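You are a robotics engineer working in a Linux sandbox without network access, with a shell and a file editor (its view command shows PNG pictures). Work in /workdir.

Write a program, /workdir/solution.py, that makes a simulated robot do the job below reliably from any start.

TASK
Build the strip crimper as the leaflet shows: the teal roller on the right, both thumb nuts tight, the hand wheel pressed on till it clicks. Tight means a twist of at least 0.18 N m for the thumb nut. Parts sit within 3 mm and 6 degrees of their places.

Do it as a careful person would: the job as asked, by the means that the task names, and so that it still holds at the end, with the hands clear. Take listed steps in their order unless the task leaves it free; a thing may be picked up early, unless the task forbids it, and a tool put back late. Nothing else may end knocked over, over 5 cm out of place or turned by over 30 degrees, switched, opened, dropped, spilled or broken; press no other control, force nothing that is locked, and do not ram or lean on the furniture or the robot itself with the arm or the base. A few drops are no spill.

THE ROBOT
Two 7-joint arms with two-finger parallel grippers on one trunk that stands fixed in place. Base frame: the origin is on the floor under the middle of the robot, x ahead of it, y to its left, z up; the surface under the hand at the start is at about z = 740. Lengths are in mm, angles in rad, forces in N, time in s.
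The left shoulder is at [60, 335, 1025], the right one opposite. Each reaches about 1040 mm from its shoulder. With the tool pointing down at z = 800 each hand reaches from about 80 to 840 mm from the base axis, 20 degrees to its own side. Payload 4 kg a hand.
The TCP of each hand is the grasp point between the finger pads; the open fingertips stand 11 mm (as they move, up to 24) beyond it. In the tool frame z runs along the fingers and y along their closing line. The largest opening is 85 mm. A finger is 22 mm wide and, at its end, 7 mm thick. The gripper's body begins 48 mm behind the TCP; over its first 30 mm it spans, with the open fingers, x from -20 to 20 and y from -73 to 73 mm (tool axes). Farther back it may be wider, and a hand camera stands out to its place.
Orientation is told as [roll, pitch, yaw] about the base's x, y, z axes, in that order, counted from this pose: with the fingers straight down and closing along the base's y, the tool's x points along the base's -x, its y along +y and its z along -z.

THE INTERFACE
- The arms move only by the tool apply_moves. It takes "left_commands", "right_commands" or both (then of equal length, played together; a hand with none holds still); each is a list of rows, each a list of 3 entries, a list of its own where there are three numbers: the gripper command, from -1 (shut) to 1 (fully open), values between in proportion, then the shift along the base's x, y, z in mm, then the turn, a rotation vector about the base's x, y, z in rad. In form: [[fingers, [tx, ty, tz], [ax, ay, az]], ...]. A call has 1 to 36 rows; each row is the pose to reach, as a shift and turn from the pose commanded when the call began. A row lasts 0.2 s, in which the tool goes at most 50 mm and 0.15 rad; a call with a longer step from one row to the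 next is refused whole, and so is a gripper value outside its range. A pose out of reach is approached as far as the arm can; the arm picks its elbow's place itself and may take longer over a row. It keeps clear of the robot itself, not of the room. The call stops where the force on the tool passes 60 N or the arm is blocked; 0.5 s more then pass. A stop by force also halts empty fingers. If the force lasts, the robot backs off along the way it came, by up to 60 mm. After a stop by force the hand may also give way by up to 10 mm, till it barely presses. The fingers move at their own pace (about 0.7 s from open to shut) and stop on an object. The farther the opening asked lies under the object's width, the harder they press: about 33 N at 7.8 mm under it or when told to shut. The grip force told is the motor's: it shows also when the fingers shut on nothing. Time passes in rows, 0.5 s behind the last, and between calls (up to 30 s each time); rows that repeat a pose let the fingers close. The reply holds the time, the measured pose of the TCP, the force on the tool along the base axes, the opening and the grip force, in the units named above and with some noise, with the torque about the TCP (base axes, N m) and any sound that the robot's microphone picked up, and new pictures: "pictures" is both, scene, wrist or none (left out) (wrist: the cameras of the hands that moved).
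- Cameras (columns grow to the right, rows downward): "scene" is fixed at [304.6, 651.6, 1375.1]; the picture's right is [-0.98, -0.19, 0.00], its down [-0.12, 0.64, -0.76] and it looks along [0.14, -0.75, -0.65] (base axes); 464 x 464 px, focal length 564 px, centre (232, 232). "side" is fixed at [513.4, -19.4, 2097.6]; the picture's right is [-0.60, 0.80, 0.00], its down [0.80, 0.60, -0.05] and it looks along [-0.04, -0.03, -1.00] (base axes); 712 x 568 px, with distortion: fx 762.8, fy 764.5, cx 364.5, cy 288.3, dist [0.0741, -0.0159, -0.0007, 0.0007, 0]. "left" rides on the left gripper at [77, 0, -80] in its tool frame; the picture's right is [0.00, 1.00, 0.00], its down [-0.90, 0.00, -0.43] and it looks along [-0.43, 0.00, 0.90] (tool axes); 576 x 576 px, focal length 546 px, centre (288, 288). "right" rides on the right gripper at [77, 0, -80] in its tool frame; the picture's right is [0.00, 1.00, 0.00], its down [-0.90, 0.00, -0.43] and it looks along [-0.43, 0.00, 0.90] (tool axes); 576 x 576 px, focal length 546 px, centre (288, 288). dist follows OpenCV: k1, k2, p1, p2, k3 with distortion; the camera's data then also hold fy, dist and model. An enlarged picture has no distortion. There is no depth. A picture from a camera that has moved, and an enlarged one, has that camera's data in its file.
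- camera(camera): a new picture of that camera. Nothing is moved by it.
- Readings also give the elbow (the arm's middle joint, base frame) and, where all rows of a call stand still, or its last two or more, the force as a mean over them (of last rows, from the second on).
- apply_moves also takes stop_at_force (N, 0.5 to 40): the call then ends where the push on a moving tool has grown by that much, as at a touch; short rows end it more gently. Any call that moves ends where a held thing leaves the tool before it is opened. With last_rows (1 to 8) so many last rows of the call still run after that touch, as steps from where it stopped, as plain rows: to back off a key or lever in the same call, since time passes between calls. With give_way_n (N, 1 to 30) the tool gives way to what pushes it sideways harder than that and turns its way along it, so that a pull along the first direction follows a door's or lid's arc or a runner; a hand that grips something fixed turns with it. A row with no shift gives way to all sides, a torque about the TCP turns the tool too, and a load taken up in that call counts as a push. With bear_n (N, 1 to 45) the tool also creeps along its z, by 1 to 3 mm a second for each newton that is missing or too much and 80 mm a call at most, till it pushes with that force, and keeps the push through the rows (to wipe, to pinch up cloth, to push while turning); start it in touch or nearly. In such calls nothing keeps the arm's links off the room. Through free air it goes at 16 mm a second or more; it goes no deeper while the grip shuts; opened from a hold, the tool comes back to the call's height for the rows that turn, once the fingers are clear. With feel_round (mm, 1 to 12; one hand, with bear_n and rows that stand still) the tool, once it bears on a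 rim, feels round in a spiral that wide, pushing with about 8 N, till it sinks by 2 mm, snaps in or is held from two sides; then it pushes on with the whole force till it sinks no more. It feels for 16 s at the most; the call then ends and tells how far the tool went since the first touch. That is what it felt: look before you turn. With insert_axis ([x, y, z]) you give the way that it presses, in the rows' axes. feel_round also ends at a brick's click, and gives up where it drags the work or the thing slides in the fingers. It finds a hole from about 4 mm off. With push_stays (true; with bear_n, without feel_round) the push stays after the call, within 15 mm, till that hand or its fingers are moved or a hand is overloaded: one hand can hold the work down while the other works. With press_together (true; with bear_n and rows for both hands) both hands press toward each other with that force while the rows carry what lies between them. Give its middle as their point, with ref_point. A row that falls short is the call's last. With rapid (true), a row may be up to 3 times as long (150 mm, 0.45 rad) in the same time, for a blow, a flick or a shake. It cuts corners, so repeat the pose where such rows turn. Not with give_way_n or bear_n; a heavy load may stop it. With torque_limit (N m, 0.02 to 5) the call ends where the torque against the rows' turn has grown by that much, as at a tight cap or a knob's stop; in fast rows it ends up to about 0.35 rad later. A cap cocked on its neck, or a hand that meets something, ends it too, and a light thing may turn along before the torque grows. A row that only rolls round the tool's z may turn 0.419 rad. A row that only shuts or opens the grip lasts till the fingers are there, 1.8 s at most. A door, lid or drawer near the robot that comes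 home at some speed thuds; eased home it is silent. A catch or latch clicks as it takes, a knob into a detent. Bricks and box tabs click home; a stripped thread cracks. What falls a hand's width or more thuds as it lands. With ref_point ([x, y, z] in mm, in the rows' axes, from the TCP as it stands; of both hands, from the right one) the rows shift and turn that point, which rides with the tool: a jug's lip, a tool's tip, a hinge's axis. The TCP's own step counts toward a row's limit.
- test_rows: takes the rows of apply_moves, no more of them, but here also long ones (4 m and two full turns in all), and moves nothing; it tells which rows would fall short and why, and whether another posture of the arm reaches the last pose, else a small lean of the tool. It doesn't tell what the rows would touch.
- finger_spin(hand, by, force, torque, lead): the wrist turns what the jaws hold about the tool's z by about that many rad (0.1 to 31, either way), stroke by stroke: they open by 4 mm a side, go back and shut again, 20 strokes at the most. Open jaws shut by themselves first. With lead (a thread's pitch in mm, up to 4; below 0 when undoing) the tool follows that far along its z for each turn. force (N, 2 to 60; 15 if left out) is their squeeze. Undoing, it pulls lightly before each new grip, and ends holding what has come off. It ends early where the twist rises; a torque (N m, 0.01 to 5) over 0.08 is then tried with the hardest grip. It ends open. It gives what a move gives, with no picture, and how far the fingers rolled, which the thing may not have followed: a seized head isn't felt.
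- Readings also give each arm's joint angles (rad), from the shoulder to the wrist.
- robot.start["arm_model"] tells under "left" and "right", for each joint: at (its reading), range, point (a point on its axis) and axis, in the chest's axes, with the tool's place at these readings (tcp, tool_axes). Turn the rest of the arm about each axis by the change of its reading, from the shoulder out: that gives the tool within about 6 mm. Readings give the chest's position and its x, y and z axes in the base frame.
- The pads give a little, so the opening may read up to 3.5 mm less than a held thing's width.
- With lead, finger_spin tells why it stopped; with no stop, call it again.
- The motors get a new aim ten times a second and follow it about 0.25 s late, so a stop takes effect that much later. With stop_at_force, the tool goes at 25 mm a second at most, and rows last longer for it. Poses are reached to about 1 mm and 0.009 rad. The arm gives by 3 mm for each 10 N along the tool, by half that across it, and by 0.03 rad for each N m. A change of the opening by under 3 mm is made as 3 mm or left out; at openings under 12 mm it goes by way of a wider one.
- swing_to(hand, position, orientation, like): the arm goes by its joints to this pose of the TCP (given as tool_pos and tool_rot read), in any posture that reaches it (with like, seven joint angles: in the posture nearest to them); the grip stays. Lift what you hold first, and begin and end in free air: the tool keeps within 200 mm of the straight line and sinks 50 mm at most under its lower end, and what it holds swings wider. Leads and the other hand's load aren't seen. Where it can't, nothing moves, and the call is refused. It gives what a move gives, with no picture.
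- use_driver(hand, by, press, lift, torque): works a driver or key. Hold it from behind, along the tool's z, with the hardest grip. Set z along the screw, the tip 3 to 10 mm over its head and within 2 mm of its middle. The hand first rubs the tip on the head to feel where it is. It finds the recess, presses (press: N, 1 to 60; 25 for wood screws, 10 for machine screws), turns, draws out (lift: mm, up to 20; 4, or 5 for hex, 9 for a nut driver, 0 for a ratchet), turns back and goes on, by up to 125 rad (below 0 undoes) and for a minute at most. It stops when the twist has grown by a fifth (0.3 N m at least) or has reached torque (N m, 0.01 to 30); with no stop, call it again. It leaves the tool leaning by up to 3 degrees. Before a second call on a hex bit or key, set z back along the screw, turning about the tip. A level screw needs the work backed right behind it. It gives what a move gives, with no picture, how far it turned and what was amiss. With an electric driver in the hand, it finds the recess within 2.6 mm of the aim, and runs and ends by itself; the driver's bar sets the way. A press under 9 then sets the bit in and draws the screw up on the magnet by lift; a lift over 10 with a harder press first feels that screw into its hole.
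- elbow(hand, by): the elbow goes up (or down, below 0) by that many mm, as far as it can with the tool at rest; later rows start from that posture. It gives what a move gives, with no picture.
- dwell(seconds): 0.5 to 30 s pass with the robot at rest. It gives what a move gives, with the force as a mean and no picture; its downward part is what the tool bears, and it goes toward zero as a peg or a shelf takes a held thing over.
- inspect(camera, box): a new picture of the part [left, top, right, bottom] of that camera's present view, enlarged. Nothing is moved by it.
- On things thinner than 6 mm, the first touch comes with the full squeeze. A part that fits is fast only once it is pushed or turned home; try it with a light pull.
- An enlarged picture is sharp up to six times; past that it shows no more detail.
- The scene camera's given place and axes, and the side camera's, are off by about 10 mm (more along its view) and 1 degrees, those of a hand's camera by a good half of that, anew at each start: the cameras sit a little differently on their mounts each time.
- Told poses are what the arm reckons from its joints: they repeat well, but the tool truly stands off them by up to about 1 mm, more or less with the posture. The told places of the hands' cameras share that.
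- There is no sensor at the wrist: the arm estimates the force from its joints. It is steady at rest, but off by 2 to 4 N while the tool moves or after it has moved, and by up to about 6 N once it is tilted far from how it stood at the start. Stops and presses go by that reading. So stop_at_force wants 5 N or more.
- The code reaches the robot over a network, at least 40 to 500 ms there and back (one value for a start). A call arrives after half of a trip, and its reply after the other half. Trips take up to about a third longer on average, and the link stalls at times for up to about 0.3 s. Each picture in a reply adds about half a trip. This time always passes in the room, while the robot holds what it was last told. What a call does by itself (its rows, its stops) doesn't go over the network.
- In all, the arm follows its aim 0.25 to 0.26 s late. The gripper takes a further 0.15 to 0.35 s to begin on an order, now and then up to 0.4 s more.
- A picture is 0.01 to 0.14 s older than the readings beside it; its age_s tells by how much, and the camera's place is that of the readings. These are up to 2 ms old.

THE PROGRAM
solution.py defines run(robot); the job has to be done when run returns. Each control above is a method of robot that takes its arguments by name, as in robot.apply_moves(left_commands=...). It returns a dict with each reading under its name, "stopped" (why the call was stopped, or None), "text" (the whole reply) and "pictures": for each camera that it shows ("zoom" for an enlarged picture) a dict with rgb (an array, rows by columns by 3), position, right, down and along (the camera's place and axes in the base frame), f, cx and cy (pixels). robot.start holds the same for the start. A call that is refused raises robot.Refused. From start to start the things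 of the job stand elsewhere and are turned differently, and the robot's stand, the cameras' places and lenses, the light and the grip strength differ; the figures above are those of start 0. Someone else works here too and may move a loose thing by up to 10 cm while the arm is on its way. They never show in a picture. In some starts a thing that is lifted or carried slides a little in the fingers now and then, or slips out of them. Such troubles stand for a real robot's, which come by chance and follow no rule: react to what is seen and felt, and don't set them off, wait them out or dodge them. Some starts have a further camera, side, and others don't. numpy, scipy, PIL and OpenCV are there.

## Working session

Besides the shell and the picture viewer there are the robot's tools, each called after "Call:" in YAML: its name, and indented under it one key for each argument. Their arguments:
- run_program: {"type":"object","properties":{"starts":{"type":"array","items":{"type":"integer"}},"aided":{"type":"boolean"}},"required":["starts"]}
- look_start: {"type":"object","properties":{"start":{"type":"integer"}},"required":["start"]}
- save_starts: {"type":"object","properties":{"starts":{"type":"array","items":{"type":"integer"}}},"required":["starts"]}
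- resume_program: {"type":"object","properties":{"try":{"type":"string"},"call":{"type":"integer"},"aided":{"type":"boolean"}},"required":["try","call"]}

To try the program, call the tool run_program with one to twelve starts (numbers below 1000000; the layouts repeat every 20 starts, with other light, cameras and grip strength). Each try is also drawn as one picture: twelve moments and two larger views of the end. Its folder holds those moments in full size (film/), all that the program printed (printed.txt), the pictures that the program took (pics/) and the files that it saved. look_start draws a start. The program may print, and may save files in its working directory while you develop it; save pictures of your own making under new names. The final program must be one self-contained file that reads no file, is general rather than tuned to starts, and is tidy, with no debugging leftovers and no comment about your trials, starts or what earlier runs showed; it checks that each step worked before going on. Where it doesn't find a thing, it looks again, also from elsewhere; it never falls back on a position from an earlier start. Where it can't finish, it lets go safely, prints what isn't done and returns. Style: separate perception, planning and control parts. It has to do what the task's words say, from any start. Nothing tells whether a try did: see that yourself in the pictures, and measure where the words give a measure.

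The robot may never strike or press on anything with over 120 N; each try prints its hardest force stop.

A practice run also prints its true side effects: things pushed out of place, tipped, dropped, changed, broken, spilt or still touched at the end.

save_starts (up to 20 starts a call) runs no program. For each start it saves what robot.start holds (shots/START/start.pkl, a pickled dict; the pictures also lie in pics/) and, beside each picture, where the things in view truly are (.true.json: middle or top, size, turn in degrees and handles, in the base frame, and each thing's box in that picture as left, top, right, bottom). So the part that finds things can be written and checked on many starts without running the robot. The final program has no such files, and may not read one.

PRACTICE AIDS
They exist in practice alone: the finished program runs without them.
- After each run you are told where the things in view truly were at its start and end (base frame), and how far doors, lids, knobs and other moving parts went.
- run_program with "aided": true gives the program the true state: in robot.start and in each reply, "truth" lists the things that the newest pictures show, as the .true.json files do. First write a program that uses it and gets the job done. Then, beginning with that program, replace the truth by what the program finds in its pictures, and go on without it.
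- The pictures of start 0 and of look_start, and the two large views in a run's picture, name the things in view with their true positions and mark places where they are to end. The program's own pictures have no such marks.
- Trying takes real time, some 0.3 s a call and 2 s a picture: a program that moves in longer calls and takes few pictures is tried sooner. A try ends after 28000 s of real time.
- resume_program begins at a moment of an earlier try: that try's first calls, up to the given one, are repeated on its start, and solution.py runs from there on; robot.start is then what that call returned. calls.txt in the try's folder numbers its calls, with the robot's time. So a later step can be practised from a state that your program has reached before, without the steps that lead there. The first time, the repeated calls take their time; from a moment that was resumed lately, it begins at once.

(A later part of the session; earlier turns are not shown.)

```bash
cd /workdir; wc -l src/*.py; cat src/d_survey.py src/e_finding.py
```

```text
   185 src/a_geometry.py
   231 src/b_parts.py
   230 src/c_fitting.py
   169 src/d_survey.py
   288 src/e_finding.py
   102 src/f_arm.py
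   383 src/g_planning.py
   209 src/h_hand.py
   209 src/i_rig.py
   115 src/j_handling.py
   229 src/k_job.py
  2350 total
# =============================================================================
# Perception: the camera's mount, and the layout of the table
# =============================================================================

def measure_mount(picture, opening):
    """The camera's pose in the tool frame, from where the finger pads show; also how well they fit."""
    pads, tool = finger_pads(opening + 0.2), picture.tool
    fits = []
    for nearer in np.arange(-34, 35, 2):
        pose = shifted(tool, nearer * picture.pose[:3, 2])
        _, ray = search_shift(picture, pads, pose, 24, 0.5)
        pose[:3, 3] = picture.eye + ray * carry(inverse(picture.pose), pose[:3, 3])[2]
        pose = fit_pose([picture], pads, pose, [5, 5, 5, 0.01, 0.01, 0.01], [1.5, 1, 0.6, 0.4, 0.3])
        fits.append((edge_score([picture], pads, pose, 0.15), pose))
    score, pose = max(fits, key=lambda fit: fit[0])
    return inverse(pose) @ picture.pose, score


def refine_mount(pictures, shape, pose, screens):
    """Turns a camera about the fingertips until its pictures from several sides agree on a fixture's place."""
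    camera, fingers = pictures[0].camera, 5 * Z
    hinges = np.array([Y, np.cross(Y, unit(fingers - camera.mount[:3, 3]))])
    for _ in range(2):
        fits = [settle_flat([picture], shape, round_about(pose), screens) for picture in pictures]
        rows = []
        for picture, (_, seen) in zip(pictures, fits):
            ray = seen[:3, 3] - picture.eye
            moves = np.cross(hinges @ picture.tool[:3, :3].T, seen[:3, 3] - carry(picture.tool, fingers))
            rows.append(np.c_[np.eye(2), (np.outer(moves[:, 2] / ray[2], ray) - moves)[:, :2].T])
        solution, misfit = np.linalg.lstsq(np.vstack(rows), np.ravel([seen[:2, 3] for _, seen in fits]), rcond=None)[:2]
        if min(score for score, _ in fits) < 0.35 or misfit.sum() > 2.5:
            return False
        camera.mount = turned(camera.mount, solution[2:] @ hinges, fingers)
    return True


def log_colours(picture):
    """Per pixel: the logarithms of red over green and of blue over green, and the brightness."""
    rgb = cv2.GaussianBlur(picture.rgb.astype(np.float32), (0, 0), 1.0) + 8
    return np.dstack([np.log(rgb[..., [0, 2]] / rgb[..., 1:2]), rgb[..., 1]])


def table_tint(pictures):
    """The table's colour in one camera, against which all other colours are judged."""
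    spots = np.stack(np.meshgrid(np.arange(290, 620, 6.0), np.arange(-450, 400, 6.0), [TABLE]), -1).reshape(-1, 3)
    samples = []
    for picture in pictures:
        pixels = picture.project(spots)
        column, row = pixels[picture.contains(pixels)].round().astype(int).T
        samples.append(log_colours(picture)[row, column])
    samples = np.vstack(samples)
    samples = samples[(abs(samples[:, 0] + 0.1) < 0.2) & (abs(samples[:, 1]) < 0.25) & (samples[:, 2] > 70)]
    return np.median(samples[:, :2], 0)


def colour_masks(picture, ignored=()):
    red, blue, light = log_colours(picture).transpose(2, 0, 1)
    red, blue = red - picture.camera.tint[0], blue - picture.camera.tint[1]
    free = ~picture.silhouette([*picture.screens, *ignored])
    table = free & (abs(red + 0.005) < 0.035) & (abs(blue) < 0.04) & (light > 45)
    wood = free & (abs(red - 0.28) < 0.14) & (abs(blue + 0.32) < 0.15)
    level = np.median(np.r_[light[table], 1.35 * light[wood], 160])
    grey = (abs(red - 0.06) < 0.11) & (abs(blue - 0.01) < 0.13)
    masks = dict(table=table, wood=wood, free=free,
                 teal=(red < -0.25) & (abs(blue + 0.12) < 0.17), blue=(blue > 0.22) & (red < -0.05),
                 red=(red > 0.42) & (blue > -0.15), orange=(red > 0.44) & (blue < -0.3),
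                 golden=(blue < -0.33 - 0.6 * np.maximum(red, 0)) & (red < 0.38),
                 black=grey & (light < 0.56 * level) & (red > 0.0),
                 white=grey & ~table & (light > 1.08 * level), steel=grey & ~table)
    return {name: mask & free for name, mask in masks.items()}


class Plan:
    """A grid over the table, indexed [x, y]."""

    CORNER, SIZE = np.array([100.0, -700.0]), np.array([900, 1400])

    def __init__(self, cell):
        self.cell = cell
        self.shape = tuple(int(n) for n in self.SIZE // cell)

    def lines(self):
        """The cells' x as a column and their y as a row."""
        return [np.float32(corner + self.cell * index)
                for corner, index in zip(self.CORNER, np.indices(self.shape, sparse=True))]

    def spots(self, z):
        return np.dstack(np.broadcast_arrays(*self.lines(), float(z)))

    def cells(self, points):
        index = np.rint((points[..., :2] - self.CORNER) / self.cell).astype(np.int32)
        return np.clip(index[..., 0], 0, self.shape[0] - 1), np.clip(index[..., 1], 0, self.shape[1] - 1)

    def shares(self, pictures, names, z):
        """For each colour, the share of the pictures in which a spot at that height shows it."""
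        totals = {name: np.zeros(self.shape, np.float32) for name in ('free', *names)}
        for picture in pictures:
            pixels = picture.project(self.spots(z)).astype(np.float32)
            for name, total in totals.items():
                total += cv2.remap(picture.masks[name].astype(np.float32), pixels, None, cv2.INTER_LINEAR)
        return [totals[name] / (totals['free'] + 0.05) for name in names]

    def best_match(self, terms, yaws):
        """Where weighted rectangles (share, weight, size, centre) together cover the most of their shares."""
        best = (-np.inf, None)
        for yaw in yaws:
            axes, total = turn(yaw * Z), 0
            for share, weight, size, centre in terms:
                corners = rectangle(*size, centre) @ axes[:2, :2].T / self.cell
                half = int(abs(corners).max()) + 1
                kernel = np.zeros((2 * half + 1, 2 * half + 1), np.float32)
                cv2.fillConvexPoly(kernel, np.rint(16 * (corners[:, ::-1] + half)).astype(np.int32), 1, shift=4)
                total = total + weight * cv2.filter2D(share, -1, kernel / kernel.sum(), borderType=cv2.BORDER_CONSTANT)
            cell = np.array(np.unravel_index(total.argmax(), self.shape))
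            best = max(best, (total.max(), frame([*(self.CORNER + self.cell * cell), TABLE], axes)), key=lambda m: m[0])
        return best[1]


def settle_flat(pictures, shape, poses, screens=()):
    """Fits a thing that stands on the table, from several starts; gives the best score and pose."""
    fits = [(0.0, poses[0])]
    for pose in poses:
        showing = [picture for picture in pictures if len(picture.outline(shape, pose)[0]) > 15]
        if showing:
            pose = fit_pose(showing, shape, pose, [8, 8, 0.3, 0.001, 0.001, 0.1], [8, 5, 3, 2], screens)
            fits.append((edge_score(showing, shape, pose, 1.5, screens), pose))
    return max(fits, key=lambda fit: fit[0])


def round_about(pose):
    return [pose @ frame(step) for step in (0 * X, 9 * X, -9 * X, 9 * Y, -9 * Y)]


def find_leaflet(pictures):
    plan = Plan(4)
    white, table = plan.shares(pictures, ('white', 'table'), TABLE)
    terms = [(white, 1, (420, 9), (0, 7)), (table, 1, (420, 9), (0, -7)), (table, -1, (420, 50), (0, 28))]
    pose = plan.best_match(terms, np.radians(np.arange(-120, -59, 2.5)))
    return settle_flat(pictures, SHAPES['leaflet'], round_about(pose))


def find_slabs(pictures, built):
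    """The two cork boards and the base, as the largest patches of wood colour: a score and a pose by name."""
    plan = Plan(4)
    wood, table, blue = plan.shares(pictures, ('wood', 'table', 'blue'), TABLE + 14)
    cover = np.clip(wood - table, -1, 1)
    poses = []
    for size in ((200, 220), (200, 220), (160, 110)):
        poses.append(plan.best_match([(cover, 1, size, (0, 0))], np.radians(np.arange(-178, 0, 4))))
        local = carry(inverse(poses[-1]), plan.spots(TABLE))
        cover[(abs(local[..., :2]) < np.array(size) / 2 + 3).all(-1)] = -1
    boards = []
    for pose in poses[:2]:
        _, pose = settle_flat(pictures, SHAPES['board'], round_about(pose) + round_about(turned(pose, np.pi / 2 * Z)))
        ways = [pose, turned(pose, np.pi * Z)]
        under_plate = [(1.0, way) for way in ways if blue[plan.cells(carry(way, PLATE_PLACE))] > 0.3]
        boards.append([settle_flat(pictures, SHAPES['roller board'], ways),
                       under_plate[0] if under_plate else settle_flat(pictures, SHAPES['frame board'], ways)])
    (_, frames), (rollers, _) = sorted(boards, key=lambda fits: fits[0][0] - fits[1][0])
    base = shifted(poses[2], BASE_HEIGHT * Z)
    return {'roller board': rollers, 'frame board': frames,
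            'base': settle_flat(pictures, SHAPES['base'], round_about(base), [carry(base, part) for part in built])}


def find_bare_table(pictures):
    """Spots, 10 mm apart, where the table's own top shows."""
    plan = Plan(10)
    bare = (plan.shares(pictures, ('table',), TABLE)[0] > 0.6).astype(np.uint8)
    return plan.spots(TABLE)[cv2.morphologyEx(bare, cv2.MORPH_OPEN, np.ones((5, 5), np.uint8)) > 0][:, :2]
# =============================================================================
# Perception: finding and measuring the parts
# =============================================================================

SURE = 0.38  # the share of a part's edges that has to be confirmed
COLOUR_MERIT = 5


def blobs(mask):
    """The middle, area and radius, in pixels, of each patch of a mask."""
    brush = cv2.getStructuringElement(cv2.MORPH_ELLIPSE, (3, 3))
    mask = cv2.morphologyEx(mask.astype(np.uint8), cv2.MORPH_OPEN, brush)
    mask = cv2.morphologyEx(mask, cv2.MORPH_CLOSE, brush, iterations=2)
    for contour in cv2.findContours(mask, cv2.RETR_EXTERNAL, cv2.CHAIN_APPROX_SIMPLE)[0]:
        hull = cv2.convexHull(contour)
        moments = cv2.moments(hull)
        if moments['m00'] >= 20:
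            yield (np.array([moments['m10'], moments['m01']]) / moments['m00'],
                   moments['m00'] + cv2.arcLength(hull, True) / 2, cv2.minEnclosingCircle(hull)[1])


def patches(picture, kind, parts, relief):
    """Unexplained patches of a kind's colour: where each would rest, and how well its size and surroundings suit."""
    known = picture.silhouette([part.triangles for part in parts])
    alike = picture.silhouette([part.triangles for part in parts if part.kind.colour == kind.colour])
    mask = (picture.glint > 0.3) & ~known if kind.colour == 'steel' else picture.masks[kind.colour] & ~alike
    ground = picture.masks['table'] | picture.masks['wood'] | known
    for (middle, area, radius), (least, most, size, height, over) in product(blobs(mask), kind.looks):
        spot = relief.meeting(picture.eye, picture.ray(middle), height)
        scale = picture.scale(spot)
        misfit = max(0, *np.log([least * scale ** 2 / area, area / (most * scale ** 2),
                                 0.65 * size * scale / radius, 0.8 * radius / (size * scale)]))
        ring = middle + circle(1.1 * radius + 6 * scale)
        column, row = ring[picture.contains(ring)].round().astype(int).T
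        free = picture.masks['free'][row, column]
        surround = ground[row, column][free].sum() / (free.sum() + 1)
        if misfit < 1.0 and surround > 0.35 and spot[2] < TABLE + 100:
            merit = np.exp(-(misfit / 0.45) ** 2) * surround
            yield spot - over * Z, merit / 2 if known[int(middle[1]), int(middle[0])] else merit


def sightings(pictures, kind, parts, relief):
    """Places where a part of that kind may be, each with a merit between 0 and 1."""
    seen = [patch for picture in pictures for patch in patches(picture, kind, parts, relief)]
    places = []
    while seen:
        spots, weights = (np.array(column) for column in zip(*seen))
        near = np.linalg.norm((spots[:, None] - spots)[..., :2], axis=2) < max(14, 0.4 * kind.areas[0] ** 0.5)
        group = near[(near @ weights).argmax()]
        spot = np.average(spots[group], 0, weights[group])
        chances = sum(picture.shows(spot) for picture in pictures)
        places.append((weights[group].sum() / (max(chances, group.sum()) + 0.5), spot))
        seen = [patch for patch, taken in zip(seen, group) if not taken]
    return [(merit, spot) for merit, spot in places if merit > 0.04]


def with_holes(places, holes):
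    """Sightings of pins together with the holes that they may stand in; a hole replaces a sighting beside it."""
    merits = np.ones(len(holes))
    apart = []
    for merit, spot in places:
        beside = np.linalg.norm((holes - spot)[:, :2], axis=1) < 13
        merits += merit * beside
        apart += [(merit, spot)] * (not beside.any())
    return apart + list(zip(merits, holes))


def view_size(kind):
    """The width, in mm, of an enlarged picture that suits a kind."""
    return max(90, 2.7 * kind.radius)


def postures(kind, tilts):
    """Orientations in which to try a kind, for the given tilts (in degrees) from upright."""
    step = np.clip(5.0 / kind.radius, 0.07, 0.4)
    for tilt in np.radians(tilts):
        if tilt > np.pi / 2 and kind.reversible:
            continue
        count = max(1, round(2 * np.pi * abs(np.sin(tilt)) / step))
        if kind.period < np.pi:
            spins = np.linspace(0, kind.period, 3 if count == 1 else 2, endpoint=False) if kind.period else [0]
        elif count == 1:
            spins = np.arange(0, kind.period, step)
        else:
            spins, count = np.arange(0, kind.period, np.pi / 2), round(2 * np.pi / step)
        for azimuth in np.arange(count) * 2 * np.pi / count:
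            for spin in spins:
                yield turn(azimuth * Z) @ turn(tilt * Y) @ turn(spin * Z)


def crossing(eyes, rays):
    """The point nearest to all the rays, and by how much they miss it."""
    across = [np.eye(3) - np.outer(ray, ray) for ray in unit(rays)]
    point = np.linalg.solve(sum(across) + 1e-9 * np.eye(3), sum(a @ eye for a, eye in zip(across, eyes)))
    return point, max(np.linalg.norm(a @ (point - eye)) for a, eye in zip(across, eyes))


def colour_share(pictures, kind, pose, screens):
    """The share of the part's faces that show its colour; faces behind other things count half."""
    points, normals = kind.shape.surface
    points, normals = carry(pose, points + 0.1 * normals), normals @ pose[:3, :3].T
    matching = total = 0.0
    for picture in pictures:
        pixels, facing = picture.project(points), (normals * unit(picture.eye - points)).sum(1)
        seen = np.flatnonzero(picture.contains(pixels) & (facing > 0.15))
        seen = seen[~hidden(points[seen], picture.eye, carry(pose, kind.shape.triangles))]
        total += facing[seen].sum() / 2
        for triangles in (*picture.screens, *screens):
            seen = seen[~hidden(points[seen], picture.eye, triangles)]
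        column, row = pixels[seen].round().astype(int).T
        matching += facing[seen] @ picture.masks[kind.colour][row, column]
        total += facing[seen].sum() / 2
    return matching / (total + 1)


def evidence(pictures, kind, pose, screens, chance=0.35):
    """The share of the edges that are confirmed, and a merit that also rises with their length."""
    matches = [EdgeMatch(picture, kind.shape, pose, 0.7, screens) for picture in pictures]
    support = np.concatenate([match.support(0.35) for match in matches])
    extents = np.concatenate([match.extents() for match in matches])
    return extents @ support / (extents.sum() + 4), extents @ (support - chance)


def loose_doubt(kind, place, tilt):
    return [place, place, place, tilt, tilt, tilt if kind.period else 1e-4]


def supported(kind, pose, relief):
    """Whether a part could rest there, neither sunk into anything nor afloat."""
    points = carry(pose, kind.shape.surface[0])
    sunk = points[:, 2].min() < TABLE - 3 or np.percentile(relief.gaps(points, 0), 35) < -2.5
    return not sunk and relief.gaps(points, 4).min() < 30


def best_fits(pictures, kind, spot, orientations, screens, relief):
    """Fits the kind round a spot, beginning from the orientations that match the pictures best."""
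    first, span, tries = pictures[0], view_size(kind) / 5, []
    for axes in orientations:
        tries.append((*search_shift(first, kind.shape, frame(spot, axes), span, 1.0, screens), axes))
    ranked = []
    for score, ray, axes in sorted(tries, key=lambda entry: -entry[0])[:24]:
        place = first.eye + ray * (spot[2] - first.eye[2]) / ray[2]
        others = [search_shift(picture, kind.shape, frame(place, axes), span, 1.0, screens) for picture in pictures[1:]]
        place, miss = crossing([picture.eye for picture in pictures], [ray, *(other[1] for other in others)])
        ranked.append((score + sum(other[0] for other in others) - 0.05 * miss, frame(place, axes)))
    fits = []
    for _, pose in sorted(ranked, key=lambda entry: -entry[0])[:6]:
        pose = fit_pose(pictures, kind.shape, pose, loose_doubt(kind, 4, 0.2), [2.5, 1.8, 1.2, 0.7, 0.4], screens)
        coloured = colour_share(pictures, kind, pose, screens)
        if coloured > 0.1 and supported(kind, pose, relief):
            share, merit = evidence(pictures, kind, pose, screens)
            fits.append((share, merit + COLOUR_MERIT * coloured * kind.radius, pose))
    return fits


def resting_rods(relief, places, yaws):
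    """The middles and directions of pins that lie at those places on whatever is under them."""
    along, slopes = np.linspace(-22, 22, 12), np.tan(np.linspace(-0.8, 0.8, 17))
    level = np.c_[np.cos(yaws), np.sin(yaws), 0 * yaws]
    under = -relief.gaps(places[:, None] + along[:, None] * level[:, None], 0)
    lifts = (under[:, None] - slopes[:, None] * along).max(2) + 4 * np.hypot(slopes, 1)
    return places + lifts.min(1)[:, None] * Z, unit(level + slopes[lifts.argmin(1), None] * Z)


def stripe_score(picture, relief, middles, directions):
    """How well each pin's axis runs along a bright line, with none beside it or beyond its ends."""
    def glint(along, aside):
        points = middles[:, None] + along[:, None] * directions[:, None] + aside * np.cross(Z, directions)[:, None]
        pixels = picture.project(points)
        column, row = np.clip(pixels.round().astype(int), 0, len(picture.rgb) - 1).transpose(2, 0, 1)
        seen = picture.contains(pixels) & picture.masks['free'][row, column] & ~relief.hides(points, picture.eye)
        return np.where(seen, picture.glint[row, column], 0.2).mean(1)

    body = np.linspace(-21, 21, 12)
    return glint(body, 0) - 0.25 * (glint(body[::3], 6) + glint(body[::3], -6) + glint(np.array([-27, -25, 25, 27]), 0))


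def measure_lying_pin(pictures, start, relief, span):
    """A lying pin mirrors the ground and shows only as a bright line; gives how clear that is, and its pose."""
    middle, yaw = start[:3, 3], 0.0
    for along, aside, swing, step in ((span, span, np.pi / 2, 2.0), (8, 2, 0.1, 0.5)):
        grid = np.meshgrid(*(np.arange(-reach, reach + 0.01, pace) for reach, pace in
                             ((along, max(step, 1)), (aside, step), (swing, 0.05 * step))))
        ahead, across, swings = (axis.ravel() for axis in grid)
        places = middle + np.c_[ahead, across, 0 * ahead] @ turn(yaw * Z).T
        middles, directions = resting_rods(relief, places, yaw + swings)
        scores = np.array([stripe_score(picture, relief, middles, directions) for picture in pictures])
        best = (scores.mean(0) + scores.min(0)).argmax()
        middle, yaw = middles[best], heading(directions[best])
    direction = directions[best] * np.copysign(1, directions[best] @ start[:3, 2])
    return 0.85 * scores[:, best].mean(), frame(middle, turn(turn_onto(start[:3, 2], direction)) @ start[:3, :3])


def measure_part(pictures, kind, spot, screens, relief):
    """The pose of a part near that spot, from two close pictures, and the share of its edges confirmed."""
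    fits = [(0.0, -np.inf, frame(spot))]
    for tilts in ((0, 180), (67, 90, 113), (18, 42, 138, 162)):
        fits += best_fits(pictures, kind, spot, postures(kind, tilts), screens, relief)
        share, _, pose = max(fits, key=lambda fit: fit[1])
        if share > 0.6:
            break
        if kind.name == 'pin' and 0 in tilts:
            lying = measure_lying_pin(pictures, frame(spot), relief, 18)
            if lying[0] > max(share, SURE):
                return lying
    return share, pose


def settled(kind, pose):
    """The pose stood exactly on end or on its side if it is nearly so; a round part gets a level y axis."""
    tilt, hinge = angle_between(Z, pose[:3, 2]), unit(turn_onto(Z, pose[:3, 2]))
    if abs(wrap(tilt, np.pi / 2)) < 0.12:
        pose = turned(pose, -wrap(tilt, np.pi / 2) * hinge)
    if abs(wrap(tilt, np.pi)) < 0.12:
        return pose
    spin = heading(hinge @ pose[:3, :3]) - np.pi / 2
    if kind.period:
        spin = wrap(spin, np.pi / 2) if kind.period >= np.pi and abs(wrap(spin, np.pi / 2)) < 0.12 else 0
    return turned(pose, spin * pose[:3, 2])


def confirm_part(pictures, kind, pose, screens, relief):
    """Fits a part where it was last seen; gives the share of its edges that the last picture confirms, and its pose."""
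    if kind.name == 'pin' and abs(pose[2, 2]) < 0.75:
        share, pose = measure_lying_pin(pictures, pose, relief, 6)
        return 1.9 * share, pose
    last, fits = pictures[-1], []
    _, ray = search_shift(last, kind.shape, pose, 9, 0.7, screens)
    for place in (pose[:3, 3], last.eye + ray * (pose[2, 3] - last.eye[2]) / ray[2]):
        fit = fit_pose(pictures, kind.shape, frame(place, pose[:3, :3]), [2.5, 2.5, 0.2, 0.005, 0.005, 0.1],
                       [3, 2, 1.2, 0.7, 0.4], screens, np.eye(3))
        fits.append((evidence([last], kind, fit, screens)[0], fit))
    return max(fits, key=lambda fit: fit[0])


def search_slide(picture, shape, pose, span):
    """Slides a held part between the finger pads by up to `span` mm; gives the best score and pose."""
    shrink = max(1, round(0.5 * picture.scale(pose[:3, 3])))
    index, _, along = picture.outline(shape, pose)
    steps = np.arange(-span, span + 0.1, 0.6)
    slides = np.stack(np.meshgrid(steps, [0], steps), -1).reshape(-1, 3) @ picture.tool[:3, :3].T
    every = len(index) // 200 + 1
    pixels = picture.project(carry(pose, shape.points[index[::every]]) + slides[:, None])
    maps = picture.edge_map(shrink)
    column, row = np.clip((pixels / shrink).round().astype(int), 0, maps.shape[1] - 1).transpose(2, 0, 1)
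    scores = maps[edge_directions(along[::every]), row, column].sum(1) * every
    return scores.max(), shifted(pose, slides[scores.argmax()])


def measure_held(picture, kind, expected):
    """The pose in the tool frame of a part between the fingers, where it may have slid or, less likely, swung."""
    axes, start = picture.tool[:3, :3], picture.tool @ expected

    def fit(guess, doubt, handicap):
        pose = fit_pose([picture], kind.shape, guess, doubt, [1.2, 0.7, 0.4, 0.3], axes=axes)
        share, merit = evidence([picture], kind, pose, (), 0.2)
        return merit * (1 - handicap), share, pose

    fits = [fit(start, [0.5, 0.2, 0.5, 0.005, 0.01, 0.01], 0),
            fit(search_slide(picture, kind.shape, start, 10)[1], [1.5, 0.3, 1.5, 0.005, 0.015, 0.01], 0.05)]
    for greatest in (0.5, 1.6):
        tries = [search_slide(picture, kind.shape, turned(start, swing * axes[:, 1], carry(picture.tool, 14 * Z)), 7)
                 for swing in np.outer(np.arange(0.08, greatest, 0.08), (-1, 1)).ravel()]
        tries.sort(key=lambda entry: -entry[0])
        fits += [fit(guess, [2, 0.5, 2, 0.02, 0.06, 0.05], 0.18) for _, guess in tries[:3]]
        _, share, pose = max(fits, key=lambda fit: fit[0])
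        if share > 0.3:
            break
    return share, inverse(picture.tool) @ pose


def measure_base(pictures, pose, screens, reaches=(4, 2.5, 1.5, 0.8, 0.5)):
    """Fits the base where it was last seen; gives the share of its edges confirmed, and its pose."""
    pose = fit_pose(pictures, SHAPES['base'], pose, [3, 3, 1.5, 0.004, 0.004, 0.03], reaches, screens)
    return edge_score(pictures, SHAPES['base'], pose, 0.5, screens), pose


def measure_built(pictures, kind, home, screens, rises):
    """Fits a part at its place in the crimper, free to stand too high or turned; gives share and pose."""
    spins = np.arange(4) * kind.period / 4 if kind.period < np.pi else [0]
    fits = []
    for spin in np.unique(spins):
        for rise in rises:
            start = shifted(turned(home, spin * Z), rise * Z)
            pose = fit_pose(pictures, kind.shape, start, [0.3, 0.3, 4, 0.02, 0.02, 0.1], [2, 1.2, 0.7, 0.4], screens)
            fits.append((*evidence(pictures, kind, pose, screens), pose))
    share, _, pose = max(fits, key=lambda fit: fit[1])
    return share, pose
```

```bash
cd /workdir; cat src/f_arm.py src/g_planning.py
```

```text
# =============================================================================
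# Planning: what an arm can reach, and the ways between poses
# =============================================================================

def tool_axes(yaw, tilt=(0, 0, 0)):
    return turn(tilt) @ turn(yaw * Z) @ DOWN


def yaw_and_tilt(axes):
    tilt = turn_onto(-Z, axes[:, 2])
    return heading((turn(-tilt) @ axes @ DOWN)[:, 0]), tilt


class Arm:
    """An arm's geometry, taken with the elbow straight above the line from shoulder to wrist."""

    def __init__(self, model, chest):
        self.model, self.chest, points = model, chest, np.array(model['point'])
        self.shoulder = points[1] + chest
        self.outward = np.sign(self.shoulder[1])
        self.upper = np.linalg.norm(points[3] - points[1])
        self.fore = np.linalg.norm(points[5] - points[3])
        self.hand = np.linalg.norm(model['tcp'] - points[5])
        self.failed_poses = []
        self.roll_sense = np.sign(np.dot(model['axis'][6], model['tool_axes'][2]))

    def tool_pose(self, joints):
        model = self.model
        pose = frame(model['tcp'], np.transpose(model['tool_axes']))
        for angle, at, axis, point in reversed(list(zip(joints, model['at'], model['axis'], model['point']))):
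            pose = turned(pose, (angle - at) * unit(axis), point)
        return shifted(pose, self.chest)

    def wrist(self, poses):
        return poses[..., :3, 3] - self.hand * poses[..., :3, 2]

    def posture(self, poses):
        """For each pose: shoulder-wrist span, elbow's place, and the three wrist angles."""
        line = self.wrist(poses) - self.shoulder
        span = np.linalg.norm(line, axis=1)
        along = line / span[:, None]
        side = unit(np.cross(Z, along))
        share = np.clip((self.upper ** 2 + span ** 2 - self.fore ** 2) / (2 * self.upper * span), -1, 1)[:, None]
        elbow = self.upper * (share * along + np.sqrt(1 - share ** 2) * np.cross(along, side))
        fore = unit(line - elbow)
        local = np.stack([np.cross(side, fore), side, fore], 1) @ poses[:, :3, :3] * (-1, -1, 1)
        twist = np.arctan2(local[:, 1, 2], local[:, 0, 2])
        roll = np.arctan2(local[:, 2, 1], -local[:, 2, 0])
        return span, self.shoulder + elbow, twist, np.arccos(np.clip(local[:, 2, 2], -1, 1)), roll

    def strain(self, poses):
        """How near each pose is to the arm's limits: 0 is easy, infinity is out of reach."""
        span, elbow, twist, bend, roll = self.posture(poses)
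        wrist = self.wrist(poses)
        across = np.maximum(-self.outward * poses[:, 1, 3], -self.outward * wrist[:, 1])
        lean = (unit(elbow - self.shoulder) * unit((wrist - self.shoulder) * (1, 1, 0))).sum(1)
        total = np.zeros(len(poses))
        from_other_shoulder = np.linalg.norm(wrist - self.shoulder * (1, -1, 1), axis=1)
        limits = ((span, 660, 715), (-span, -310, -262), (-lean, -0.3, 0.1), (across, 120, 255),
                  (-from_other_shoulder, -220, -150), (-np.hypot(*wrist[:, :2].T), -170, -100),
                  (abs(twist), 1.3, 2.3), (bend, 1.7, 1.98), (-bend, -0.7, -0.3), (abs(roll), 2.2, 2.8))
        for value, easy, limit in limits:
            excess = np.maximum((value - easy) / (limit - easy), 0)
            total += np.where(excess > 1, np.inf, excess ** 2)
        return total

    def swivel(self, pose, elbow):
        """How far the elbow has swung outward from straight up."""
        along = unit(self.wrist(pose) - self.shoulder)
        side, upper = unit(np.cross(Z, along)), elbow - self.shoulder
        return self.outward * np.arctan2(upper @ side, upper @ np.cross(along, side))

    def sweep(self, start, goal, roll, pace):
        """Poses round the shoulder from start to goal, turning the way that the last joint allows."""
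        (yaw, tilt), (goal_yaw, goal_tilt) = yaw_and_tilt(start[:3, :3]), yaw_and_tilt(goal[:3, :3])
        here, there = (np.array([np.hypot(*p[:2]), heading(p), p[2]])
                       for p in (start[:3, 3] - self.shoulder, goal[:3, 3] - self.shoulder))
        length = np.linalg.norm((there - here) * (1, max(here[0], there[0]), 1))
        ways = []
        for swing in wrap(goal_yaw - yaw) + 2 * np.pi * np.array([0, -1, 1]):
            count = int(max(length / pace, (abs(swing) + np.linalg.norm(goal_tilt - tilt)) / 0.13)) + 1
            shares = np.arange(1, count + 1) / count
            reach, bearing, height = (here + shares[:, None] * (there - here)).T
            poses = np.tile(np.eye(4), (count, 1, 1))
            poses[:, :3, 3] = self.shoulder + np.c_[reach * np.cos(bearing), reach * np.sin(bearing), height]
            poses[:, :3, :3] = (turn(tilt + shares[:, None] * (goal_tilt - tilt))
                                @ turn(np.outer(yaw + shares * swing, Z)) @ DOWN)
            ways.append((abs(np.unwrap(np.r_[roll, self.posture(poses)[4]])[-1]), poses))
        return min(ways, key=lambda way: way[0])[1]


def unwinding(joints):
    """Joint angles that lead from any posture to a plain one, by way of an upright upper arm and a straight wrist."""
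    joints = np.clip(joints, -2.9, 2.9)
    upright = [joints[0], 0, joints[0], 1.8, joints[4], 0, joints[6]]
    return [*np.linspace(joints, upright, 5)[1:], *np.linspace(upright, (0, 0.35, 0, 1.45, 0, 1.35, 0), 5)[1:]]


def straight(start, goal, pace, turn_pace=0.1):
    shift, swing = goal[:3, 3] - start[:3, 3], turn_vector(goal[:3, :3] @ start[:3, :3].T)
    count = int(max(np.linalg.norm(shift) / pace, np.linalg.norm(swing) / turn_pace)) + 1
    return [shifted(turned(start, swing * n / count), shift * n / count) for n in range(1, count + 1)]
# =============================================================================
# Planning: the world as last seen, grips, viewpoints and routes
# =============================================================================

CARRY_HEIGHT = TABLE + BASE_HEIGHT + NECK_TOP + 14
FREE_HEIGHT = CARRY_HEIGHT + 22
SWING_HEIGHT = TABLE + LEAFLET_RISE
STEEPEST_TILT = 1.02


@dataclass(eq=False)
class Thing:
    name: str
    pose: np.ndarray

    @property
    def kind(self):
        return KINDS[self.name]

    @property
    def place(self):
        return self.pose[:3, 3]

    @property
    def triangles(self):
        return carry(self.pose, SHAPES[self.name].triangles)


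class World:
    """What stands where. The poses of built-in parts are kept in the frame of the base."""

    def __init__(self):
        self.fixtures, self.loose, self.built = {}, [], {}
        self.bare_table = None
        self.set_downs = []  # the places where the part of the present step has been set down so far
        self.reliefs = {}

    @property
    def base(self):
        return self.fixtures['base']

    def parts(self):
        return [*self.loose, *(Thing(part.name, self.base @ part.pose) for part in self.built.values())]

    def things(self, without=None):
        fixtures = [Thing(name, pose) for name, pose in self.fixtures.items()]
        return [thing for thing in fixtures + self.parts() if thing is not without]

    def near(self, name, spot, distance):
        """Whether a part of that name is known within that distance of the spot."""
        return any(part.name == name and np.linalg.norm((part.place - spot)[:2]) < distance for part in self.parts())

    def relief(self, without=None):
        key = np.round([thing.pose[:3] * (100, 100, 100, 2) for thing in self.things(without)]).tobytes()
        if key not in self.reliefs:
            self.reliefs = {**dict(list(self.reliefs.items())[-2:]), key: Relief(self, without)}
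        return self.reliefs[key]

    def home(self, seat, spin=0.0):
        """A part's pose at its seat: upright, and straight under the point where it enters."""
        mouth = carry(self.base, (seat.x, seat.y, seat.mouth))
        return frame(mouth + (seat.pose()[2, 3] - seat.mouth) * Z, turn((heading(self.base[:, 0]) + spin) * Z))

    def screens(self, spot, reach, without=None):
        """The triangles of the things that may hide something within that reach of the spot."""
        found = [thing.triangles for thing in self.things(without)]
        return [triangles for triangles in found
                if (np.maximum(triangles.min((0, 1)) - spot, spot - triangles.max((0, 1)))[:2] < reach).all()]


class Relief:
    """The height of everything on the table, also widened by several margins."""

    PLAN, WALL = Plan(1), 2000

    def __init__(self, world, without=None):
        heights = np.full(self.PLAN.shape, TABLE, np.float32)
        triangles = [thing.triangles for thing in world.things(without) if thing.name != 'leaflet']
        triangles = np.vstack([np.zeros((0, 3, 3)), *triangles])
        tops, corners = triangles[..., 2].max(1), np.rint(16 * (triangles[..., :2] - self.PLAN.CORNER)).astype(np.int32)
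        for index in tops.argsort():
            cv2.fillConvexPoly(heights, corners[index, :, ::-1].copy(), max(float(tops[index]), TABLE), shift=4)
        if 'leaflet' in world.fixtures:
            (x, y), to_leaflet = self.PLAN.lines(), np.float32(inverse(world.fixtures['leaflet']))
            across, behind = (row[0] * x + row[1] * y + row[3] for row in to_leaflet[:2])
            sheet = TABLE + behind * LEAFLET_RISE / LEAFLET_RUN
            heights = np.where(abs(across) < LEAFLET_WIDTH / 2 + 5, np.maximum(heights, sheet), heights)
            heights[(behind > LEAFLET_RUN + 10) | (y < world.bare_table[:, 1].min())] = self.WALL
        self.layers = {0: heights}

    def gaps(self, points, margin):
        """How high the points stand above whatever lies within that margin of them."""
        if margin not in self.layers:
            form = cv2.MORPH_ELLIPSE if margin < 9 else cv2.MORPH_RECT
            self.layers[margin] = cv2.dilate(self.layers[0], cv2.getStructuringElement(form, (2 * margin + 1,) * 2))
        return points[..., 2] - self.layers[margin][self.PLAN.cells(points)]

    def meeting(self, eye, ray, height):
        """The first point of a downward ray that comes within that height of what is under it."""
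        points = eye + np.outer(np.arange(TABLE + 120, TABLE - 2, -2) - eye[2], ray / min(ray[2], -1e-3))
        return points[(self.gaps(points, 0) < height + 1).argmax()]

    def hides(self, points, eye):
        """Which points lie behind something as seen from eye."""
        return np.any([self.gaps(points + way * unit(eye - points), 0) < 0 for way in range(4, 70, 5)], 0)

    def crowding(self, tool, opening, width):
        """The cost of how near the hand comes to things there; infinite if it would touch."""
        fingers, body = (carry(tool, points) for points in gripper_points(opening, width))
        if self.gaps(fingers, 1).min() < 0.25 or self.gaps(body, 4).min() < 3:
            return np.inf
        return (2.0 * (self.gaps(fingers, 4).min() < 0.25) + 0.7 * (self.gaps(fingers, 8).min() < 0.25)
                + 2.0 * (self.gaps(body, 10).min() < 8))

    def resting(self, part):
        """The part's pose at the height where it rests on what is under it, if that is near its measured one."""
        gap = np.percentile(self.gaps(carry(part.pose, part.kind.shape.points), 0), 4)
        return shifted(part.pose, -gap * Z) if abs(gap) < 2.5 else part.pose


@dataclass
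class Grip:
    pose: np.ndarray  # of the tool, in the part's frame
    width: float
    opening: float
    cost: float


def spread(length, spacing, most):
    """An odd number of values, evenly spread over that length round zero."""
    half = min(int(length / 2 / spacing), most)
    return np.arange(-half, half + 1) * length / 2 / max(half, 1)


@cache
def face_holds(length, breadth, width):
    """Tool poses that hold a pair of faces, in their frame (y across them, z along them), and a cost for each."""
    leans = np.outer((0, 0.15, 0.3, 0.45, 0.6, 0.79, 0.96, 1.2, np.pi / 2, 1.95, 2.18, 2.36, 2.55, 2.9, np.pi), (-1, 1))
    lean, x, z, aside, depth = (axis.ravel() for axis in np.meshgrid(
        leans.ravel()[1:-1], spread(0.7 * breadth, 6, 3), spread(0.6 * length, 5, 2), (0, -4, 4, -8, 8), (2.5, 5, 9)))
    poses, offsets = np.tile(np.eye(4), (len(lean), 1, 1)), np.c_[aside, 0 * x, depth - fingertip(width)]
    poses[:, :3, :3] = turn(np.outer(lean, Y)) @ DOWN
    poses[:, :3, 3] = np.c_[x, 0 * x, z] + np.einsum('nij,nj->ni', poses[:, :3, :3], offsets)
    return poses, 3 + 0.07 * aside ** 2 + abs(x) / 12


def face_points(face, breadth, length):
    return carry(face, np.stack(np.meshgrid(spread(breadth, 1.5, 30), 0, spread(length, 0.8, 10)), -1).reshape(-1, 3))


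@cache
def grip_table(kind):
    """For each pair of faces of a kind: their distance, points on them, tool poses that hold them, and costs."""
    rows, length = [], np.ptp(kind.band)
    for yaw, width, breadth, cost in kind.sides:
        face = frame(np.mean(kind.band) * Z, turn(yaw * Z))
        poses, costs = face_holds(length, breadth, width)
        plain = [frame((kind.tip + fingertip(width)) * Z, tool_axes(yaw))]
        plain += [frame(axes=turn(np.pi * X)) @ plain[0]] * kind.reversible
        rows.append((width, face_points(face, breadth, length), np.vstack([plain, face @ poses]),
                     cost + np.r_[np.zeros(len(plain)), costs]))
    for side in (-1, 1):
        face = frame(axes=turn(side * np.pi / 2 * X))
        poses, costs = face_holds(*kind.ends[::-1], kind.height)
        rows.append((kind.height, face_points(face, *kind.ends), face @ poses, costs + 3))
    return rows


def looseness(tools, width, contact):
    """For each tool pose, the cost of how little of a face's points lies between the pads."""
    def extremes(values):
        return np.where(held, values, 99).min(1), np.where(held, values, -99).max(1)

    offsets = contact - tools[:, None, :3, 3]
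    across, along = (np.einsum('nkj,nj->nk', offsets, tools[:, :3, axis]) for axis in (0, 2))
    depth = fingertip(width) - along
    held = (depth > 0.4) & (abs(across) < 10.5) & (abs(across) - depth < 7.6)
    (left, right), (shallow, deep) = extremes(across), extremes(depth)
    share = np.hypot(right - left, deep - shallow) / min(np.linalg.norm(np.ptp(contact, axis=0)), 14)
    costs = 4 * np.maximum(1 - share, 0) + 1.2 * np.maximum(4.5 - deep, 0)
    return np.where((deep > 2.2) & (share > 0.45), costs, np.inf)


def effort(arm, tools):
    """The cost of the arm's posture at each tool pose."""
    tilt = np.arccos(np.clip(-tools[:, 2, 2], -1, 1))
    costs = np.full(len(tools), np.inf)
    upright = tilt < STEEPEST_TILT
    if upright.any():
        poses = tools[upright]
        strain = np.maximum(arm.strain(poses), arm.strain(frame(80 * Z) @ poses))
        costs[upright] = 3 * strain + 0.25 * abs(arm.posture(poses)[4]) + 2 * tilt[upright] ** 2
    for pose, penalty in arm.failed_poses:
        near = np.linalg.norm(tools[:, :3, 3] - pose[:3, 3], axis=1) < 25
        costs += penalty * (near & ((tools[:, :3, :3] * pose[:3, :3]).sum((1, 2)) > 1 + 2 * np.cos(0.5)))
    return costs


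def best_target(arm, relief, hold, width, targets):
    """Of the (cost, pose) pairs that `targets` gives, the cheapest at which a tool at `hold` on the part can let go."""
    targets = targets(hold, width)
    tools = np.array([pose for _, pose in targets]).reshape(-1, 4, 4) @ hold
    costs = effort(arm, tools) + [cost for cost, _ in targets]
    best = np.inf, None
    for index in costs.argsort()[:80]:
        if costs[index] >= best[0]:
            break
        cost = costs[index] + relief.crowding(tools[index], width + 7, width)
        if cost < best[0]:
            best = cost, targets[index][1]
    return best


def possible_grips(arm, relief, part, greatest_lean):
    """Grips on a part, each raised as far as the fingertips need to clear what is under them."""
    kind, pose = part.kind, relief.resting(part)
    for width, contact, holds, costs in grip_table(kind):
        leans = np.arccos(np.clip(abs(holds[:, 2, 2]) if kind.reversible else -holds[:, 2, 2], -1, 1))
        tools = pose @ holds
        slant = abs(tools[:, 2, 1])
        usable = (leans < greatest_lean + 0.01) & (slant < 0.45) & (tools[:, 2, 2] < -np.cos(STEEPEST_TILT))
        if not usable.any():
            continue
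        tools, costs = tools[usable], (costs + leans + 10 * slant)[usable] + effort(arm, tools[usable])
        for spare, extra in ((13, 0), (7, 1), (4, 3)):
            fingers = gripper_points(width + spare, width)[0] @ tools[:, :3, :3].transpose(0, 2, 1)
            lifts = np.maximum(0.5 - relief.gaps(fingers + tools[:, None, :3, 3], 1).min(1), 0)
            raised = tools.copy()
            raised[:, 2, 3] += lifts
            totals = costs + extra + np.minimum(0.5 * lifts, 1.5) + looseness(raised, width, carry(pose, contact))
            for hold, total in zip(inverse(pose) @ raised[np.isfinite(totals)], totals[np.isfinite(totals)]):
                yield Grip(hold, width, width + spare, total)


def best_grip(arm, relief, part, targets, greatest_lean=np.pi):
    """The cheapest grip that can both take the part and set it at one of the targets, or None."""
    kind, pose = part.kind, relief.resting(part)
    best, placing = None, defaultdict(dict)
    for grip in sorted(possible_grips(arm, relief, part, greatest_lean), key=lambda grip: grip.cost):
        bound = best.cost if best else np.inf
        if grip.cost >= bound:
            break
        hold, tool = upended(kind, grip.pose), pose @ grip.pose
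        alike = placing[(grip.width, *hold[2 * (kind.period <= np.pi):3, :3].round(2).ravel())]
        place = tuple(inverse(hold)[:3, 3].round())
        if grip.cost + alike.get(place, 0 if len(alike) < 8 else np.inf) >= bound:
            continue
        grip.cost += max(relief.crowding(tool @ frame(-back * Z), grip.opening, grip.width) for back in (0, 20))
        if grip.cost < bound:
            if place not in alike:
                alike[place] = best_target(arm, relief, hold, grip.width, targets)[0]
            grip.cost += alike[place]
            best = grip if grip.cost < bound else best
    return best


def upended(kind, tool):
    """A tool pose in the part's frame, told from the nearer end if the part is alike at both ends."""
    return frame(axes=turn(np.pi * X)) @ tool if kind.reversible and tool[2, 2] > 0 else tool


def seat_targets(world, seat, leeway=0.0):
    """For any hold, the poses in which a part may be let go at its seat."""
    kind, phase = seat.kind, 0.0
    if kind.name == 'teal roller':
        phase = TOOTH_PITCH / 2 - heading(world.built['yellow roller'].pose[:, 0])
    period = kind.period or np.pi / 12
    targets = [(5 * extra, world.base @ seat.pose(spin, seat.catch + seat.slack + extra))
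               for spin in phase + period * np.arange(round(2 * np.pi / period)) for extra in {0, leeway}]
    return lambda hold, width: targets


def free_spots(world, relief, arm, kind, near):
    """Level spots with room for a part, well within the arm's reach, each with a cost."""
    room = 20 + 10 * int(kind.radius / 10)
    table = np.c_[world.bare_table, np.full(len(world.bare_table), TABLE)]
    table = table[(table[:, 0] > table[:, 0].min() + 60 + room) & (abs(table[:, 1]) < 450)]
    steps = np.arange(room - 100, 101 - room, 10)
    cork = np.stack(np.meshgrid(steps, steps, [8]), -1).reshape(-1, 3)
    spots = np.vstack([table, *(carry(world.fixtures[name], cork) for name in ('roller board', 'frame board'))])
    spots = spots[relief.gaps(spots, room) > -1]
    reach = np.linalg.norm((spots - arm.shoulder)[:, :2], axis=1)
    costs = (np.linalg.norm((spots - near)[:, :2], axis=1) / 150 + ((reach - 440) / 90) ** 2
             + 1.5 * (relief.gaps(spots, 60) < -12) + 1.5 * (relief.gaps(spots, 110) < -70)
             + 3 * sum(np.linalg.norm(spots - used, axis=1) < 50 for used in world.set_downs))
    chosen = []
    for index in costs.argsort():
        if len(chosen) < 6 and all(np.linalg.norm(spots[index] - other) > 60 for _, other in chosen):
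            chosen.append((costs[index], spots[index]))
    return chosen


def table_targets(world, relief, arm, kind, near):
    """For any hold, poses to set a part down in: best upright, else on its side, upside down or as it is held."""
    spots, urgency = free_spots(world, relief, arm, kind, near), 1 + len(world.set_downs)

    def targets(hold, width):
        closing, fingers = unit(hold[:3, 1] * (1, 1, 0)), carry(hold, gripper_points(width + 7, width)[0])
        yaws = np.arange(16) * np.pi / 8
        ways = [(0, np.eye(3), yaws), (30, turn(np.pi * X), yaws[::2]), (45, DOWN @ hold[:3, :3].T, yaws[::2])]
        if kind.height > 10 and abs(hold[2, 1]) < 0.5:
            ways += [(15, np.array([Z, side, np.cross(Z, side)]), np.pi / 2 + np.array([0, np.pi]))
                     for side in (closing, -closing)]
        costs, poses = [], np.zeros((0, 4, 4))
        for (way_cost, axes, yaws), (spot_cost, spot) in product(ways, spots):
            height = -(kind.shape.points @ axes[2]).min()
            drop = max(0, 0.4 - (fingers @ axes[2]).min() - height)
            rotations = turn(np.outer(yaws + heading(spot - arm.shoulder), Z)) @ axes
            poses = np.vstack([poses, [frame(spot + (height + drop) * Z, rotation) for rotation in rotations]])
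            costs += [urgency * way_cost + spot_cost + 2.5 * drop] * len(yaws)
        next_hand = poses[:, :3, 3] + poses[:, :3, 2] * (120, 120, 0) + 45 * Z  # where it is for the next grip
        return list(zip(costs + 5 * (relief.gaps(next_hand, 60) < 0), poses))
    return targets


def best_station(arm, relief, spot, now, opening):
    """The cost and the pose for the tool pointing straight down with its TCP at that spot."""
    tools = np.array([frame(spot, tool_axes(yaw)) for yaw in np.arange(24) * np.pi / 12])
    costs = effort(arm, tools) + 0.3 * np.arccos(np.clip(tools[:, :3, 0] @ now[:3, 0], -1, 1))
    costs += [relief.crowding(tool, opening, opening) for tool in tools]
    return costs.min(), tools[costs.argmin()]


def station(arm, place, yaw, pitch):
    """A tool pose that is given for the left arm, mirrored if this is the right one."""
    return frame(np.array(place) * (1, arm.outward, 1), tool_axes(arm.outward * yaw, pitch * Y))


def thirds_of_a_turn(arm, spot):
    """Three poses of the tool pointing down at that spot, evenly spread round its axis."""
    tools = np.array([frame(spot, tool_axes(yaw)) for yaw in np.arange(24) * np.pi / 12])
    tools = tools[effort(arm, tools).reshape(3, 8).sum(0).argmin()::8]
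    return tools[arm.posture(tools)[4].argsort()]


@cache
def view_table():
    """Tool poses that show the origin from close by, with the ray to it and a cost."""
    rows = []
    for tilt in (0 * X, 0.3 * X, -0.3 * X, 0.3 * Y, -0.3 * Y):
        for yaw in np.arange(16) * np.pi / 8:
            axes = tool_axes(yaw, tilt)
            for ahead, aside in ((0.25, -0.2), (0.25, 0.2), (0.7, -0.25), (0.7, 0.25)):
                ray = axes @ unit([-ahead, aside, 1])
                rows.append((frame(-255 * ray - axes @ CAMERA_MOUNT[:3, 3], axes), ray, 3 * np.linalg.norm(tilt)))
    return [np.array(column) for column in zip(*rows)]


def viewpoint(arm, relief, spot, now, slant, earlier):
    """A tool pose for a look at the spot, about `slant` off the vertical and unlike the earlier rays."""
    poses, rays, costs = view_table()
    poses = frame(spot) @ poses
    swing = np.arccos(np.clip(poses[:, :3, 0] @ now[:3, 0], -1, 1))
    costs = costs + effort(arm, poses) + 0.6 * swing + 5 * abs(np.arccos(-rays[:, 2]) - slant)
    costs += 3 * (relief.gaps(spot + 10 * Z - np.arange(25, 200, 5)[:, None, None] * rays, 4).min(0) < 0)
    for ray in earlier:
        costs += 6 * (rays @ ray > np.cos(0.45))
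    for index in costs.argsort():
        points = carry(poses[index], np.vstack(gripper_points(85, 85)))
        if np.isfinite(costs[index]) and points[:, 2].min() > FREE_HEIGHT and relief.gaps(points, 15).min() > 10:
            return poses[index], rays[index]
    return None, None


def lifted(tool, points, height):
    """The tool pose raised so far that these points of it are above that height."""
    return shifted(tool, max(0, height - carry(tool, points)[:, 2].min()) * Z)


def route(arm, relief, start, roll, goal, points, height, pace):
    """Poses from start to goal, both at a safe height; drawn back toward the shoulder where need be."""
    ways = []
    for back in (0, 60, 130):
        ends = [shifted(pose, back * unit((arm.shoulder - pose[:3, 3]) * (1, 1, 0))
                        * (np.hypot(*(pose[:3, 3] - arm.shoulder)[:2]) > 300 + back)) for pose in (start, goal)]
        way = list(arm.sweep(*ends, roll, pace))
        if back:
            way = [*straight(start, ends[0], pace), *way, *straight(ends[1], goal, pace)]
        way = [lifted(pose, points, height) for pose in way]
        ways.append((min(5, min(relief.gaps(carry(pose, points), 4).min() for pose in way)), way))
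        if ways[-1][0] == 5:
            break
    return max(ways, key=lambda entry: entry[0])[1]
```

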